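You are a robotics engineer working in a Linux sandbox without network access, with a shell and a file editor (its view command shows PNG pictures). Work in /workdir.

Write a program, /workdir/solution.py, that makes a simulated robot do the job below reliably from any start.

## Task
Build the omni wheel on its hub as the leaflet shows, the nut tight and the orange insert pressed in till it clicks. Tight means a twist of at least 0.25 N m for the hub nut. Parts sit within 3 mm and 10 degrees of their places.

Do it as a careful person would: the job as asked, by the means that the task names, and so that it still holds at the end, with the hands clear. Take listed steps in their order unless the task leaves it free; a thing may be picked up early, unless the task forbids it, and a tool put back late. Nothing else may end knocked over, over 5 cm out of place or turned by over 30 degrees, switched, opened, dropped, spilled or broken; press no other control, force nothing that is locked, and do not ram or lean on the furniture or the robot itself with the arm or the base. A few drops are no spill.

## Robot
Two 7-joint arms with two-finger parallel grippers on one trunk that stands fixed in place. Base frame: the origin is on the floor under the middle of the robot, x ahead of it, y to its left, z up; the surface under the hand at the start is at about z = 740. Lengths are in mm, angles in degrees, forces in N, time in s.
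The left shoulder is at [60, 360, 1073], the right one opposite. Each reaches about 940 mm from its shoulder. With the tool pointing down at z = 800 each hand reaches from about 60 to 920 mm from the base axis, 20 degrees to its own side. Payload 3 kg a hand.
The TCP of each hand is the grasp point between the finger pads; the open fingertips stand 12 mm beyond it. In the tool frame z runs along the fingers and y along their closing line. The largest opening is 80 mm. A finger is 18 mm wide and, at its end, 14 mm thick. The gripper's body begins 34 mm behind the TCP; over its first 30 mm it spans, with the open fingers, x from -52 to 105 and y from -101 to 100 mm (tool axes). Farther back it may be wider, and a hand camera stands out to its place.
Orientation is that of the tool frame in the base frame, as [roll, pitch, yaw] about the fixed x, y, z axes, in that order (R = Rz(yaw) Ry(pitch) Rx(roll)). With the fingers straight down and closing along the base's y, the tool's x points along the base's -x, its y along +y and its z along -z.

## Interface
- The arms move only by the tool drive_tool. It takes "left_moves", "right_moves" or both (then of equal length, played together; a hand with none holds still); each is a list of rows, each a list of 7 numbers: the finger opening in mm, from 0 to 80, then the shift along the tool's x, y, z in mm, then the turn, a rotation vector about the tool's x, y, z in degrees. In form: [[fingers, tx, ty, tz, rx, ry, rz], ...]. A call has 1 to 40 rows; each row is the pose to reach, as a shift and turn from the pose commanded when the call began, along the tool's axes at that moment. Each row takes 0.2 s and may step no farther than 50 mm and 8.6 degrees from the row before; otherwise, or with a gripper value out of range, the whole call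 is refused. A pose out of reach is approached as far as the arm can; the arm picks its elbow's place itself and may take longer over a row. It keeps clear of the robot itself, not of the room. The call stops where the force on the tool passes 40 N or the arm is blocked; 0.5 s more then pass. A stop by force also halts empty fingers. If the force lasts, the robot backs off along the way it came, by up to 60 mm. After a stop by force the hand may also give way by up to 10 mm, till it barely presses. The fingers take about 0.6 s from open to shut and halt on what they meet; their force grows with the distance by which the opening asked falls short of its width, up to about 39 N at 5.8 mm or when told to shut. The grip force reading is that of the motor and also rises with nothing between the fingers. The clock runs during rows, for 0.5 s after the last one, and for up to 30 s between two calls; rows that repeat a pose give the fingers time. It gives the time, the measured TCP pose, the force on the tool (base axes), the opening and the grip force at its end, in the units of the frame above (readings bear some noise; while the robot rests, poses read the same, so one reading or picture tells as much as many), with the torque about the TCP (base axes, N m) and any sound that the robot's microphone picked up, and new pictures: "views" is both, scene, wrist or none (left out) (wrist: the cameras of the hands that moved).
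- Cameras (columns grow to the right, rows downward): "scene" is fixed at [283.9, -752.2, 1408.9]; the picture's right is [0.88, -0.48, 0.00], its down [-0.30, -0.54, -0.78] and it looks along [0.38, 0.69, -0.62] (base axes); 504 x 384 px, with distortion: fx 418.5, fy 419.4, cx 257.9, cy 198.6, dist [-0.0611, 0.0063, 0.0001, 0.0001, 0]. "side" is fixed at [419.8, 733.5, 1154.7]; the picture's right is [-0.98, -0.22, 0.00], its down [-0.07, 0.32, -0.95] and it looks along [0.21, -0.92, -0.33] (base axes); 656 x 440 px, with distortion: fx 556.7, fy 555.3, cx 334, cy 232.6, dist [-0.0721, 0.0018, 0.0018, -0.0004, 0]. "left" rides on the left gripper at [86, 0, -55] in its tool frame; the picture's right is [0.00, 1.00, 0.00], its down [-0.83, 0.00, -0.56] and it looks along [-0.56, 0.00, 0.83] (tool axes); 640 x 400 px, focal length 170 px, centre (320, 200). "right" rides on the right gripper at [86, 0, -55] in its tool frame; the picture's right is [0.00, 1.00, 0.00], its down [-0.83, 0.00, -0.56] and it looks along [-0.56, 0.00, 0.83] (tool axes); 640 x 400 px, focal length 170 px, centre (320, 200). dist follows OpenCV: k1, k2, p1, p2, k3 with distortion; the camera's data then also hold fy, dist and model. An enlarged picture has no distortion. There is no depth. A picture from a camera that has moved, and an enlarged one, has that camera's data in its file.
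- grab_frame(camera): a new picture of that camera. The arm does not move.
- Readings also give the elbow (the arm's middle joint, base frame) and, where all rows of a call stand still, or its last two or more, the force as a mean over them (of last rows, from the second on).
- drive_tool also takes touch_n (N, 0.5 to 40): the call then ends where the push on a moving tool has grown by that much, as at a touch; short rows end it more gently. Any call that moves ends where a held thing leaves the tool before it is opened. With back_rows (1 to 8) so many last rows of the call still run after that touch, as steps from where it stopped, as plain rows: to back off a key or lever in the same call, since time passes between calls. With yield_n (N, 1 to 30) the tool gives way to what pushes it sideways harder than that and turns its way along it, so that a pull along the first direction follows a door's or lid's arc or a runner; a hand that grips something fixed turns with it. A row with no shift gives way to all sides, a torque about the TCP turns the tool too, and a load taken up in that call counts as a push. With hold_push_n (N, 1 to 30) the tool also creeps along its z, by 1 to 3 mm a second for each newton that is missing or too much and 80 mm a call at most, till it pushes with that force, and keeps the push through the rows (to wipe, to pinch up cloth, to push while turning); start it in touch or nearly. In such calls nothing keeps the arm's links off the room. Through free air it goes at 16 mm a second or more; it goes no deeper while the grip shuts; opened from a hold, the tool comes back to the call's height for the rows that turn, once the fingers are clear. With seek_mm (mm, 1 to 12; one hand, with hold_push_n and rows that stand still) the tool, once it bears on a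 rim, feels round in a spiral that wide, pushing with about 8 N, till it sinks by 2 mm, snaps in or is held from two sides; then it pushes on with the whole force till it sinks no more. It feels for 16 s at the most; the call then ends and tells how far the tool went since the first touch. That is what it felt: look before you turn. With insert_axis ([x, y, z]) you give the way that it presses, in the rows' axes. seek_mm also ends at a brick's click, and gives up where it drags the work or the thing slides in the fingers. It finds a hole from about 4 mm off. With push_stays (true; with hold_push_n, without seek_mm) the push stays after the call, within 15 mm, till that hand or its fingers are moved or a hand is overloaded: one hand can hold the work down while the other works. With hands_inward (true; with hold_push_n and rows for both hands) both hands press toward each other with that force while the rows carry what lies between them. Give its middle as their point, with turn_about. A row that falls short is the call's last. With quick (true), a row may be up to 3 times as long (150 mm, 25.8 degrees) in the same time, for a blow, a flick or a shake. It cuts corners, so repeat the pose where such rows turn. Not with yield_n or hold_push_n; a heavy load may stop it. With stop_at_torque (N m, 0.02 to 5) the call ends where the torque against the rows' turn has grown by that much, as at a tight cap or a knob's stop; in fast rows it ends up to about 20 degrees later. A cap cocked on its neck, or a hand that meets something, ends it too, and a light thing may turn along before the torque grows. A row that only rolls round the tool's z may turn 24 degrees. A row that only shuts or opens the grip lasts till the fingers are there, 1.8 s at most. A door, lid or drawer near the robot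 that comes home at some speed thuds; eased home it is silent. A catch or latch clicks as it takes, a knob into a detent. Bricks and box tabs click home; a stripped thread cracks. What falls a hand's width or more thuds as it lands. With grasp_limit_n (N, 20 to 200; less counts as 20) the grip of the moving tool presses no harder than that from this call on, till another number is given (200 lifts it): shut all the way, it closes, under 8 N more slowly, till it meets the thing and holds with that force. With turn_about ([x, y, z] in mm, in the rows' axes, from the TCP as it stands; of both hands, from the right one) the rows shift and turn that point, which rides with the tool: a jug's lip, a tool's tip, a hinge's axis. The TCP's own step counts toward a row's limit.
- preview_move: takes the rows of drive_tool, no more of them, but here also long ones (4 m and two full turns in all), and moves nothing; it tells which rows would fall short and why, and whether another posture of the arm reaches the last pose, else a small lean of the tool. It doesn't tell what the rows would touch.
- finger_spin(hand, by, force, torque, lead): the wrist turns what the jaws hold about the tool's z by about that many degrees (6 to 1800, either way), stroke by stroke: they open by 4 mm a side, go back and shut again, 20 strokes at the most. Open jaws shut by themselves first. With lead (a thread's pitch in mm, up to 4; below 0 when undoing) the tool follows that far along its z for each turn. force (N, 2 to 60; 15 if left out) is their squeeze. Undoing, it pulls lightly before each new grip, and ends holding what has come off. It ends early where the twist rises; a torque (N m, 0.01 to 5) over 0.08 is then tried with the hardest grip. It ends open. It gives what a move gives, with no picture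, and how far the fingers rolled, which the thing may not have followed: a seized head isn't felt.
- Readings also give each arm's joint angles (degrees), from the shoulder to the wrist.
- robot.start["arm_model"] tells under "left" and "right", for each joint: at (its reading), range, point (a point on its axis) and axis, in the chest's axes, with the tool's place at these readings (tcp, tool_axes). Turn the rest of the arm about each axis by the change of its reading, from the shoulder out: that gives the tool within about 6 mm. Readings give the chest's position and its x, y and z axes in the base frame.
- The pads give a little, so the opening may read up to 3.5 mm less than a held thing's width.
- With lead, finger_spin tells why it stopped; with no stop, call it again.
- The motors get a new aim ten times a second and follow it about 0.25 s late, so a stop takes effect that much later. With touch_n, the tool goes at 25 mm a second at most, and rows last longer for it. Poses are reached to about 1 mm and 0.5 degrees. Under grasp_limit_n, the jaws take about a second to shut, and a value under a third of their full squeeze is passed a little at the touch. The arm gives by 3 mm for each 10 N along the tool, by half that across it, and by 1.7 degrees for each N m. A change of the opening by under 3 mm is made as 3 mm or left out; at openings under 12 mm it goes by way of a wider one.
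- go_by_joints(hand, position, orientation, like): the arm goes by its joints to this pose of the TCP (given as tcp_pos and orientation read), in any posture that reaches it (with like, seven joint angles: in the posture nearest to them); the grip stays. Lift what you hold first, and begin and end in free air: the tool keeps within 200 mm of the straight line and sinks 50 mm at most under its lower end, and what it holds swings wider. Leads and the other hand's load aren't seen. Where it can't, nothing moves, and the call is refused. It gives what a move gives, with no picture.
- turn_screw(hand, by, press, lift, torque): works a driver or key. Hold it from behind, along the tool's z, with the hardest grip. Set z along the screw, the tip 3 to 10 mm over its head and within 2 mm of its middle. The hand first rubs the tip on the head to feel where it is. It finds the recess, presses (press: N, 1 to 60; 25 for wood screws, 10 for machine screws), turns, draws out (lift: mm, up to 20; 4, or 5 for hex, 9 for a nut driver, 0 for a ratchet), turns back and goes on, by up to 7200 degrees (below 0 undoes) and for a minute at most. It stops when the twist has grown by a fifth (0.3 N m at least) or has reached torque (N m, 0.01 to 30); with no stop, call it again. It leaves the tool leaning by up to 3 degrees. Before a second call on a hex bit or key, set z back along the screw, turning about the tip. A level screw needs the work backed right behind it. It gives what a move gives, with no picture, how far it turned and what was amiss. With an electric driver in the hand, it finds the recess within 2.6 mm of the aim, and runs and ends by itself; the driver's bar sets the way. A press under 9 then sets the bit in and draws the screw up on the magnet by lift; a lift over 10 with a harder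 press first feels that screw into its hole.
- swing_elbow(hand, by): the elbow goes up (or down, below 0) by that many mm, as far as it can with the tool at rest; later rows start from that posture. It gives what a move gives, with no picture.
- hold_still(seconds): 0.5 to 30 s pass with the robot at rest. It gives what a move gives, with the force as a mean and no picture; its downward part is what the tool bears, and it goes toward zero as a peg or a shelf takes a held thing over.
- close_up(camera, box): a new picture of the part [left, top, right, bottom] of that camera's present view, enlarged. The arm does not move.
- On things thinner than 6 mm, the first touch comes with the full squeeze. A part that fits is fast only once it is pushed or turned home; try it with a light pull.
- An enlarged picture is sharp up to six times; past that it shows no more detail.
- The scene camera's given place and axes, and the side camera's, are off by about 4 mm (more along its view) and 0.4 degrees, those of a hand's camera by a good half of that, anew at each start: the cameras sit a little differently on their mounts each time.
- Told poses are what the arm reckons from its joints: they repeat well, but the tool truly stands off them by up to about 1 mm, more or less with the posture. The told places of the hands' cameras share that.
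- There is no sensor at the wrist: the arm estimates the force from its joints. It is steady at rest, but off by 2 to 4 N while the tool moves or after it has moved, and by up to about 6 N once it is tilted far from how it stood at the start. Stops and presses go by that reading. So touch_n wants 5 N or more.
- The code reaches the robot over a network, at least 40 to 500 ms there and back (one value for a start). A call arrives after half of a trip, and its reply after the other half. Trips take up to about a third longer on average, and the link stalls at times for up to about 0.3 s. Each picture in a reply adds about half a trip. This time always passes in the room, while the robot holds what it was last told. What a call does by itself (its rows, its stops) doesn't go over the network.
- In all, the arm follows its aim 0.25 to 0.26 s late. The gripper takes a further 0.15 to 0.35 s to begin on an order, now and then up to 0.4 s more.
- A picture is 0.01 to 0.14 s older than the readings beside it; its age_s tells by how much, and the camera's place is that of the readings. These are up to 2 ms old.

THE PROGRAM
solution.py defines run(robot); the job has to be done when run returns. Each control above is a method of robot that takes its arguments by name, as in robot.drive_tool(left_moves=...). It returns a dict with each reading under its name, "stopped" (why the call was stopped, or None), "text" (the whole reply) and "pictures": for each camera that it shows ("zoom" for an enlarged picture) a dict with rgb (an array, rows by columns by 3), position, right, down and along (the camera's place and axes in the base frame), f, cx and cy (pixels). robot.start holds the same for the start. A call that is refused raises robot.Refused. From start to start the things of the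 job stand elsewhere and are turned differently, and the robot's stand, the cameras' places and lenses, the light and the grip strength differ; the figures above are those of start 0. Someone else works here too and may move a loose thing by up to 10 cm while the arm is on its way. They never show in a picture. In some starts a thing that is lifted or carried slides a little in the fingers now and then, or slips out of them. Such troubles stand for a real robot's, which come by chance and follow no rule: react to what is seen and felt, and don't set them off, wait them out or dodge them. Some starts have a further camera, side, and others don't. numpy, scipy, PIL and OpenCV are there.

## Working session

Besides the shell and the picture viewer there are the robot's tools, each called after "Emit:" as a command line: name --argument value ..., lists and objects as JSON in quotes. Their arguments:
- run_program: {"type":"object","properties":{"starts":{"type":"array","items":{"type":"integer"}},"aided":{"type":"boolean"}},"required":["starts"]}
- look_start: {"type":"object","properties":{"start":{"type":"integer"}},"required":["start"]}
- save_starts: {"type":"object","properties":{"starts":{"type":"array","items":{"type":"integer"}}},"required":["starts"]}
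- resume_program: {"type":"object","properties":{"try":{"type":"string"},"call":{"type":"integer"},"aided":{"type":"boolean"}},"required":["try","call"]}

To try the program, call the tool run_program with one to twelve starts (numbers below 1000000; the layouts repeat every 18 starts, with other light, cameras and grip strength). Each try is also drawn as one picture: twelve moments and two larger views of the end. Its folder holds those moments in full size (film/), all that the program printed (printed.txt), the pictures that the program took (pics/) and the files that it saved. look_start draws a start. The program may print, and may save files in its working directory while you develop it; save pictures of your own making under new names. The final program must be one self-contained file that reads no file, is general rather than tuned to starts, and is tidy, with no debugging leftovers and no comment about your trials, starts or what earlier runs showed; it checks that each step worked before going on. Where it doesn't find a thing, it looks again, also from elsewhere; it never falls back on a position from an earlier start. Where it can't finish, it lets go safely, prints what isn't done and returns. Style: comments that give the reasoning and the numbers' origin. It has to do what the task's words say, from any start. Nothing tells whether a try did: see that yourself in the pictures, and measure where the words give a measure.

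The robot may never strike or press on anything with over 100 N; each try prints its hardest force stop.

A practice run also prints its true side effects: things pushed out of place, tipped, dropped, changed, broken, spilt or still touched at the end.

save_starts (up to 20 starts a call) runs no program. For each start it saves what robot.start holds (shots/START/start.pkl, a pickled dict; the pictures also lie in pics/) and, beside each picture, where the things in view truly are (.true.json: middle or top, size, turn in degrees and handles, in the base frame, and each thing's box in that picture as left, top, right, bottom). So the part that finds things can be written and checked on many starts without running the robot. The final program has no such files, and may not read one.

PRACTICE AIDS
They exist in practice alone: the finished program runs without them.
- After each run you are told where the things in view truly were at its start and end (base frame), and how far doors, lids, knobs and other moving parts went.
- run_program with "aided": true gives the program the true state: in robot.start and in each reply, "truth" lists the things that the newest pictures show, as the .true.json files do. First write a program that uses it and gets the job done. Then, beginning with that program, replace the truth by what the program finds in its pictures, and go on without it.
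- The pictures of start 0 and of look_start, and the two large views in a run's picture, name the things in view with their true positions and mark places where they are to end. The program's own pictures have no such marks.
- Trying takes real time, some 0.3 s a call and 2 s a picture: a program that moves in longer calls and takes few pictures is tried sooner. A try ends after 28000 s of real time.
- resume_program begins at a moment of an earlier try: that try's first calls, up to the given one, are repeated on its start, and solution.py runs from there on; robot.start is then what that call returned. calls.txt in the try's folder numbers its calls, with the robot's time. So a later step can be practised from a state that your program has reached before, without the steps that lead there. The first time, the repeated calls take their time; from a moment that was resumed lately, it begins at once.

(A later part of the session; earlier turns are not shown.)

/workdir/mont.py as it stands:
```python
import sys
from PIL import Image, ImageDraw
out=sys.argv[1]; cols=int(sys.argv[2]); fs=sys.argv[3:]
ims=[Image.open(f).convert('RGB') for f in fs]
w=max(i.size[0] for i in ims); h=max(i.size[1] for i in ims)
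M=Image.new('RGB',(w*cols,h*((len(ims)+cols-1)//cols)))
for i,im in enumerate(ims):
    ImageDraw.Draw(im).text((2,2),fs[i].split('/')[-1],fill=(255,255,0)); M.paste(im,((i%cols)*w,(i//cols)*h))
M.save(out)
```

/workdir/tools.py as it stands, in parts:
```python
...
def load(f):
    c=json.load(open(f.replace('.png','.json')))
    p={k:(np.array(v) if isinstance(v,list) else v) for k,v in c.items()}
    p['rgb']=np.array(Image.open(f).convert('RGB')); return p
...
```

```bash
cd /workdir && head -5 runs/012_start0/printed.txt | cut -c1-300; ls runs/012_start0/pics/*zoom.png; python mont.py w/m.png 3 $(ls runs/012_start0/pics/*zoom.png | sed -n '1p;2p;3p;4p;11p;12p')
```

```text
ins t 181.4 [812.2, -63.9, 764.6] [179.9, 4.2, 147.3] F [-0.3, -0.8, 0.1] T [0.03, -0.06, 0.08] w 23.6 gf 39.0 J [23.4, 84.7, -4.5, 25.3, 1.1, 67.6, 55.3] stop None
[-0.74  0.   -0.34]
[{'name': 'orange hub insert', 'centre': [690.0, -90.0, 838.0], 'size': [25.0, 25.0, 19.0], 'yaw': -30.0, 'tilt': 0, 'foot_top_z': [828.0, 847.0]}]
ins down [-0.08 -0.54  6.8 ] {'stopped': "stopped in row 8 (right hand): the force on the tool changed by as much as was asked; the commanded pose now lies on the row's line, as far along as the tool got", 'time': 191.9}
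[{'name': 'orange hub insert', 'centre': [690.0, -89.0, 831.0], 'size': [25.0, 25.0, 19.0], 'yaw': -31.0, 'tilt': 0, 'foot_top_z': [821.0, 841.0]}]
runs/012_start0/pics/098_zoom.png
runs/012_start0/pics/106_zoom.png
runs/012_start0/pics/107_zoom.png
runs/012_start0/pics/110_zoom.png
runs/012_start0/pics/112_zoom.png
runs/012_start0/pics/114_zoom.png
runs/012_start0/pics/116_zoom.png
runs/012_start0/pics/118_zoom.png
runs/012_start0/pics/121_zoom.png
runs/012_start0/pics/123_zoom.png
runs/012_start0/pics/126_zoom.png
runs/012_start0/pics/127_zoom.png
```

View /workdir/w/m.png

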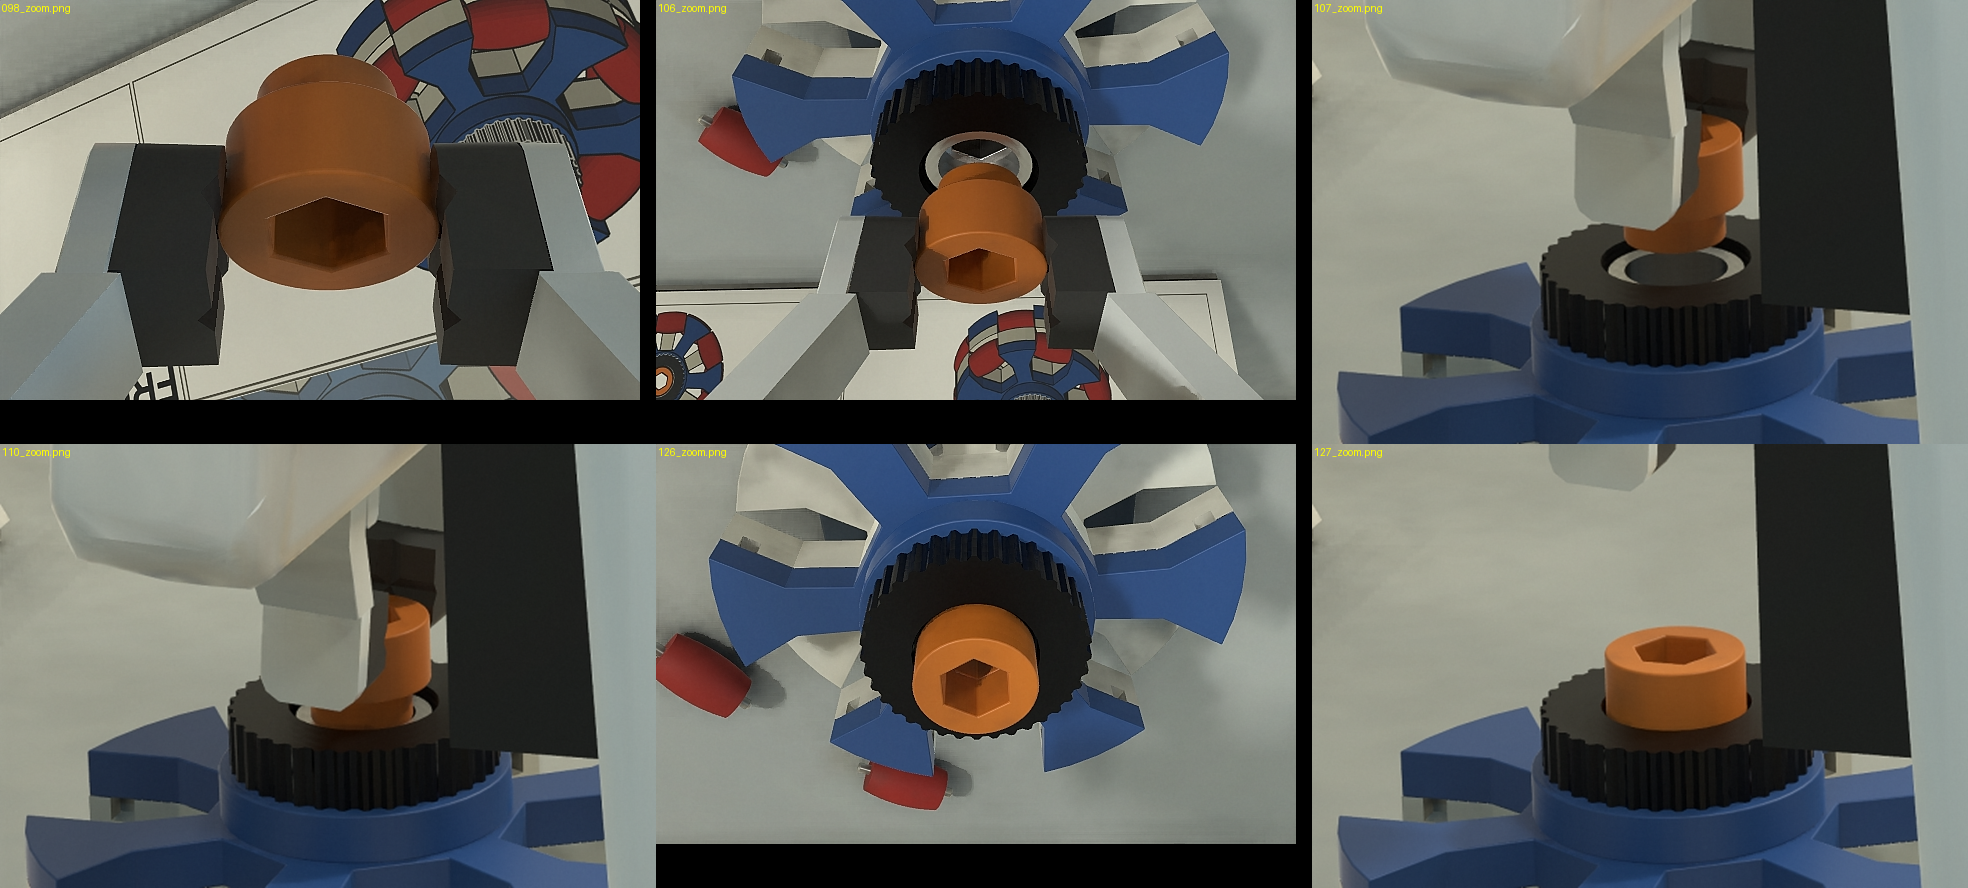

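```bash
cd /workdir && python - <<'E'
import pickle,numpy as np
s=pickle.load(open('shots/0/start.pkl','rb'))
for side in ('left','right'):
    m=s['arm_model'][side]
    print(type(m), m.keys() if isinstance(m,dict) else len(m))
    for k,v in m.items():
        if isinstance(v,list) and isinstance(v[0],dict):
            for j in v: print(j)
        else: print(k,v)
print([k for k in s])
for i in range(18):
    s=pickle.load(open(f'shots/{i}/start.pkl','rb')); print(i,s['chest position'],s['left_tcp_pos'],s['right_tcp_pos'],s['left_orientation'],list(s['pictures']))
E
```

```text
<class 'dict'> dict_keys(['at', 'range', 'point', 'axis', 'slides', 'tcp', 'tool_axes'])
at [9.24, 13.58, 4.8, 104.2, -1.3, 62.22, 14.51]
range [[-164.0, 164.0], [-99.0, 99.0], [-164.0, 164.0], [6.0, 174.0], [-164.0, 164.0], [-33.0, 179.0], [-209.0, 119.0]]
point [[60.0, 360.0, 0.0], [60.0, 360.0, 0.0], [133.2, 348.1, 307.2], [211.0, 328.4, 287.9], [577.7, 235.5, 182.2], [577.7, 235.5, 182.2], [663.0, 213.4, 75.2]]
axis [[0.0, 0.0, -1.0], [0.1606, 0.987, 0.0], [-0.2318, 0.0377, -0.972], [0.2404, 0.9705, -0.0197], [-0.8569, 0.2217, 0.4653], [0.2507, 0.9681, 0.0005], [-0.0009, -0.0003, 1.0]]
slides [False, False, False, False, False, False, False]
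tcp [663.1, 213.5, -24.8]
tool_axes [[-1.0, 0.0001, -0.0009], [0.0001, 1.0, 0.0003], [0.0009, 0.0003, -1.0]]
<class 'dict'> dict_keys(['at', 'range', 'point', 'axis', 'slides', 'tcp', 'tool_axes'])
at [9.88, 0.79, 4.36, 119.69, -0.07, 59.51, 14.3]
range [[-164.0, 164.0], [-99.0, 99.0], [-164.0, 164.0], [6.0, 174.0], [-164.0, 164.0], [-33.0, 179.0], [-209.0, 119.0]]
point [[60.0, -360.0, 0.0], [60.0, -360.0, 0.0], [64.3, -359.3, 316.0], [144.2, -339.0, 314.8], [505.5, -247.1, 191.2], [505.5, -247.1, 191.2], [590.9, -225.4, 84.2]]
axis [[0.0, 0.0, 1.0], [-0.1716, 0.9852, 0.0], [0.0135, 0.0024, 0.9999], [-0.246, 0.9693, 0.001], [0.8352, 0.2125, -0.5072], [-0.2466, 0.9691, 0.0], [0.0003, 0.0001, -1.0]]
slides [False, False, False, False, False, False, False]
tcp [590.9, -225.4, -15.8]
tool_axes [[-1.0, 0.0005, -0.0003], [0.0005, 1.0, 0.0001], [0.0003, 0.0001, -1.0]]
['stopped', 'text', 'time', 'left_tcp_pos', 'left_orientation', 'left_ft_force', 'left_torque', 'left_gripper_width', 'left_grip_force', 'left_joint angles', 'left_elbow', 'right_tcp_pos', 'right_orientation', 'right_ft_force', 'right_torque', 'right_gripper_width', 'right_grip_force', 'right_joint angles', 'right_elbow', 'chest position', 'chest axes', 'pictures', 'arm_model']
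0 [0.1, 0.1, 1073.0] [663.0, 213.9, 1048.1] [591.0, -225.1, 1057.2] [180.0, 0.1, -180.0] ['scene', 'right', 'left', 'side']
1 [0.0, -0.0, 1073.1] [605.0, 214.9, 1029.7] [499.9, -184.7, 1085.2] [180.0, 0.0, -179.9] ['scene', 'right', 'left', 'side']
2 [0.1, 0.3, 1073.1] [514.3, 230.7, 1077.7] [497.2, -259.3, 1023.3] [-180.0, 0.0, -179.9] ['scene', 'right', 'left', 'side']
3 [-0.0, -0.3, 1073.0] [554.4, 225.9, 1088.2] [600.0, -277.0, 1100.6] [-180.0, 0.0, -180.0] ['scene', 'right', 'left', 'side']
4 [0.0, -0.1, 1072.9] [485.7, 403.9, 1041.9] [566.2, -35.8, 1071.6] [180.0, 0.0, -179.9] ['scene', 'right', 'left', 'side']
5 [-0.2, 0.2, 1073.0] [603.0, 234.3, 1046.8] [503.3, -267.6, 1078.1] [-180.0, 0.1, -180.0] ['scene', 'right', 'left', 'side']
6 [0.0, 0.0, 1072.9] [597.9, 247.6, 1111.0] [541.0, -135.3, 1039.3] [180.0, 0.0, 179.9] ['scene', 'right', 'left', 'side']
7 [0.0, 0.2, 1073.0] [636.1, 262.4, 1040.7] [638.5, -273.7, 1032.6] [179.9, 0.2, 179.9] ['scene', 'right', 'left', 'side']
8 [0.2, 0.1, 1073.1] [574.0, 266.2, 1052.1] [440.6, -277.1, 1057.7] [-180.0, 0.0, -180.0] ['scene', 'right', 'left', 'side']
9 [0.2, 0.1, 1073.1] [636.4, 284.0, 1029.6] [618.2, -212.6, 1035.6] [180.0, 0.0, -179.9] ['scene', 'right', 'left', 'side']
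10 [-0.0, -0.2, 1073.0] [565.9, 315.7, 1016.5] [510.3, -189.8, 1062.0] [180.0, 0.0, 180.0] ['scene', 'right', 'left', 'side']
11 [0.0, -0.1, 1073.0] [629.0, 271.7, 1047.5] [575.0, -235.1, 1107.5] [-180.0, 0.0, -180.0] ['scene', 'right', 'left', 'side']
12 [-0.1, 0.3, 1072.9] [577.3, 250.9, 1068.1] [599.5, -282.7, 1098.4] [-180.0, 0.0, -180.0] ['scene', 'right', 'left', 'side']
13 [-0.0, -0.1, 1072.9] [553.4, 281.5, 1023.8] [553.9, -151.3, 1074.2] [180.0, 0.0, -180.0] ['scene', 'right', 'left', 'side']
14 [-0.0, 0.1, 1073.2] [393.7, 345.1, 1025.3] [595.8, -118.9, 1017.4] [-180.0, 0.0, 180.0] ['scene', 'right', 'left', 'side']
15 [-0.2, -0.0, 1073.0] [604.2, 304.7, 1041.8] [513.1, -172.6, 1099.5] [180.0, 0.0, 180.0] ['scene', 'right', 'left', 'side']
16 [-0.1, 0.2, 1073.2] [602.8, 310.6, 1066.2] [652.6, -169.5, 1101.0] [180.0, -0.1, 180.0] ['scene', 'right', 'left', 'side']
17 [0.1, 0.2, 1072.9] [585.1, 347.7, 1006.5] [630.3, -207.5, 1052.6] [-180.0, 0.0, -180.0] ['scene', 'right', 'left', 'side']
```

```bash
mkdir -p /workdir/src && cd /workdir/src && cat > a_head.py <<'E'
"""Build the omni wheel on its hub, in the leaflet's order.

Six rollers go into the blue bottom plate, then the white middle plate, six
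more rollers, the blue top plate, the nut (tightened) and the orange insert
(pressed in till it clicks).

The hand cameras find the parts by fitting their known outlines to the edges in
the pictures.  Every grip is planned against a height map of the table and a
model of the hand.  Before a part goes in, it and its place are measured in the
same pictures, so that errors of the camera's mount and of the arm cancel.

Lengths are in mm, angles in degrees, forces in N.  A pose is a 4 x 4 matrix.
"""
import itertools
import math

import cv2
import numpy as np
from scipy.ndimage import gaussian_filter1d, map_coordinates
from scipy.spatial.transform import Rotation

X, Y, Z = np.eye(3)


class Trouble(Exception):
    """A step did not work out; the message tells what was seen or felt."""


# ------------------------------------------------------------------ geometry

def turn(vector):
    """The rotation matrix of a rotation vector in degrees."""
    return cv2.Rodrigues(np.radians(np.asarray(vector, float)))[0]


def turn_vector(rotation):
    return Rotation.from_matrix(rotation).as_rotvec(degrees=True)


def pose(position=(0, 0, 0), rotation=np.eye(3)):
    matrix = np.eye(4)
    matrix[:3, :3], matrix[:3, 3] = rotation, position
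    return matrix


def upright(position, yaw=0.0):
    return pose(position, turn(Z * yaw))


def shifted(frame, shift):
    """The same frame, moved along the base's axes."""
    return pose(frame[:3, 3] + shift, frame[:3, :3])


def inverse(frame):
    return pose(-frame[:3, :3].T @ frame[:3, 3], frame[:3, :3].T)


def place(frame, points):
    return points @ frame[:3, :3].T + frame[:3, 3]


def unit(vectors):
    return vectors / np.maximum(np.linalg.norm(vectors, axis=-1, keepdims=True), 1e-9)


def heading(vector):
    return math.degrees(math.atan2(vector[1], vector[0]))


def wrap(angle, period=360.0):
    return (angle + period / 2) % period - period / 2


def apart(a, b):
    """The level distance between two poses."""
    return float(np.linalg.norm(a[:2, 3] - b[:2, 3]))


def tilt_of(frame):
    return math.degrees(math.acos(min(1.0, frame[2, 2])))


def around(degrees):
    """Level unit vectors with these headings."""
    angles = np.radians(degrees)
    return np.stack([np.cos(angles), np.sin(angles), np.zeros_like(angles)], -1)


DOWN = np.diag([-1.0, 1.0, -1.0])   # fingers down, camera on the robot's side


def pointing_down(position, yaw=0.0, lean=(0, 0, 0)):
    """A tool pose: fingers down, turned by yaw, then leaned by a level rotation vector."""
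    return pose(position, turn(lean) @ turn(Z * yaw) @ DOWN)


def yaw_and_lean(tool):
    """The inverse of pointing_down."""
    axis = np.cross(-Z, tool[:3, 2])
    lean = unit(axis) * math.degrees(math.atan2(np.linalg.norm(axis), -tool[2, 2]))
    return heading(-turn(-lean) @ tool[:3, 0]), lean
E
cat > d_arm.py <<'E'


# ---------------------------------------------------------------------- arms

# The hand camera in the tool frame, as the robot's description gives it.
CAMERA = pose([86, 0, -55], np.array([[0, 1, 0], [-0.826, 0, -0.564], [-0.564, 0, 0.826]]).T)
FOCAL, PICTURE = 170.0, np.array([640.0, 400.0])
# From the arm model: shoulder to elbow, elbow to wrist, the forearm's axis off
# that line, and the wrist's offsets beside and behind the TCP.
UPPER_ARM, FOREARM, FOREARM_SKEW, WRIST_BESIDE, WRIST_BEHIND = 326.6, 392.8, 12.1, 88.0, 207.0


class Arm:
    def __init__(self, robot, side):
        self.robot, self.side = robot, side
        self.sign = 1 if side == "left" else -1
        model = robot.start["arm_model"][side]
        self.shoulder = np.add(robot.start["chest position"], model["point"][0])
        self.roll_range = model["range"][6]
        self.mount = np.eye(4)      # where the camera truly sits, in its told frame
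        self.white = np.ones(3)     # the gains that make the table neutral in its pictures
        self.read(robot.start)
        self.opening = self.width   # the opening last asked for

    def read(self, reply):
        angles = reply[self.side + "_orientation"]
        self.pose = pose(reply[self.side + "_tcp_pos"],
                         Rotation.from_euler("xyz", angles, degrees=True).as_matrix())
        self.width = reply[self.side + "_gripper_width"]
        self.roll = reply[self.side + "_joint angles"][6]
        self.reply = reply
        return reply

    def posture(self, tool):
        """Estimate, for an elbow that points up: the reach to spare, the last joint's
        angle, and how far the wrist is swung out of the arm's plane."""
        along = tool[:3, 2]
        flange = tool[:3, 3] - WRIST_BEHIND * along - self.shoulder
        outward = unit(flange * [1, 1, 0])
        beside = unit(outward - along * (outward @ along))
        for _ in range(3):
            wrist = flange - WRIST_BESIDE * beside
            span = np.linalg.norm(wrist)
            ahead = wrist / span
            cosine = (FOREARM ** 2 + span ** 2 - UPPER_ARM ** 2) / (2 * FOREARM * span)
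            dip = math.acos(min(1.0, cosine)) + math.radians(FOREARM_SKEW)
            forearm = ahead * math.cos(dip) - unit(Z - ahead * ahead[2]) * math.sin(dip)
            beside = unit(forearm - along * (forearm @ along))
            beside *= 1 if beside @ outward > 0 else -1
        roll = self.sign * math.degrees(math.atan2(-beside @ tool[:3, 1], -beside @ tool[:3, 0]))
        middle = np.mean(self.roll_range)
        swing = math.degrees(math.acos(np.clip(unit(beside * [1, 1, 0]) @ outward, -1, 1)))
        return UPPER_ARM + FOREARM - span, middle + wrap(roll - middle), swing

    def strain(self, tool):
        """A cost that grows as the pose nears the arm's limits; infinite past them."""
        spare, roll, swing = self.posture(tool)
        free = min(roll - self.roll_range[0], self.roll_range[1] - roll)
        if spare < 9 or free < 10:
            return math.inf
        return max(0, 40 - spare) / 12 + max(0, 30 - free) / 8 + max(0, swing - 35) / 12

    def sweep(self, start, goal, roll):
        """Poses from start to goal, turning the way that keeps the last joint (now at
        roll) within its range.  Steps stay well under a row's 50 mm and 8.6 degrees."""
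        (yaw, lean), (goal_yaw, goal_lean) = yaw_and_lean(start), yaw_and_lean(goal)
        swing = wrap(heading(goal[:3, 3] - self.shoulder) - heading(start[:3, 3] - self.shoulder))
        expected = swing + self.sign * (self.posture(goal)[1] - roll)
        by = expected + wrap(goal_yaw - yaw - expected)
        shift, tip = goal[:3, 3] - start[:3, 3], goal_lean - lean
        steps = math.ceil(max(np.linalg.norm(shift) / 35, math.hypot(by, np.linalg.norm(tip)) / 7, 1))
        return [pointing_down(start[:3, 3] + shift * k, yaw + by * k, lean + tip * k)
                for k in np.arange(1, steps + 1) / steps]

    def rows(self, poses):
        """Rows count from the measured pose, so what one call falls short is made up by the next."""
        local = [inverse(self.pose) @ tool for tool in poses]
        return [[float(v) for v in (self.opening, *t[:3, 3], *turn_vector(t[:3, :3]))] for t in local]

    def drive(self, poses, **options):
        """Play the poses; tell why that stopped, if it did.  24 rows turn under half a turn."""
        for first in range(0, len(poses), 24):
            moves = {self.side + "_moves": self.rows(poses[first:first + 24])}
            stopped = self.read(self.robot.drive_tool(**moves, **options))["stopped"]
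            if stopped:
                return stopped
        return None

    def line(self, goal, step=30.0, **options):
        """Go straight to a pose that is turned by less than a quarter turn."""
        start = self.pose
        shift, rotation = goal[:3, 3] - start[:3, 3], turn_vector(goal[:3, :3] @ start[:3, :3].T)
        steps = math.ceil(max(np.linalg.norm(shift) / step, np.linalg.norm(rotation) / 6, 1))
        return self.drive([pose(start[:3, 3] + shift * k, turn(rotation * k) @ start[:3, :3])
                           for k in np.arange(1, steps + 1) / steps], **options)

    def set_opening(self, opening):
        self.opening = float(opening)
        self.drive([self.pose] * 2)

    def reaches(self, poses):
        """Ask the robot itself, which also knows its body and the other arm."""
        every = math.ceil(len(poses) / 39)
        moves = {self.side + "_moves": self.rows(poses[every - 1:-1:every] + poses[-1:])}
        return "every row is in reach" in self.robot.preview_move(**moves)["text"]

    def picture(self, box):
        reply = self.robot.close_up(camera=self.side, box=[float(v) for v in box])
        return View(reply["pictures"]["zoom"], self)

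    def look(self, point, radius):
        """An enlarged picture of what lies within radius of a point."""
        x, y, depth = place(inverse(self.pose @ CAMERA), np.asarray(point, float))
        centre = PICTURE / 2 + FOCAL * np.array([x, y]) / depth
        zoom = np.clip(200 * depth / (FOCAL * radius), 1.05, 6)
        half = PICTURE / 2 / zoom
        centre = np.clip(centre, half, PICTURE - half)
        return self.picture([*(centre - half), *(centre + half)])
E
cd .. && cat > w/exp_survey.py <<'E'

import pickle
class View:
    def __init__(s,pic,arm): s.d=dict(pic=pic,side=arm.side,tool=arm.pose,width=arm.width)
def run(robot):
    arms=[Arm(robot,'left'),Arm(robot,'right')]
    def go(a,T):
        way=a.sweep(a.pose,T,a.roll); st=a.drive(way)
        print(a.side,np.round(a.pose[:3,3]-T[:3,3],1),st,np.round(a.posture(T),1),a.reply[a.side+'_joint angles'])
    park=lambda a: go(a,pointing_down([400,a.sign*480,1050]))
    out=[]
    park(arms[1])
    for a in arms:
        for x,y in [(450,110),(620,110),(790,110),(790,340),(620,340),(450,340)]:
            go(a,pointing_down([x,a.sign*y,970]))
            out.append(View(robot.close_up(camera=a.side,box=[120,0,520,250])['pictures']['zoom'],a).d)
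        park(a)
    pickle.dump(out,open('views.pkl','wb'))
E
cat src/a_head.py src/d_arm.py w/exp_survey.py > solution.py
```

```text
(no output)
```

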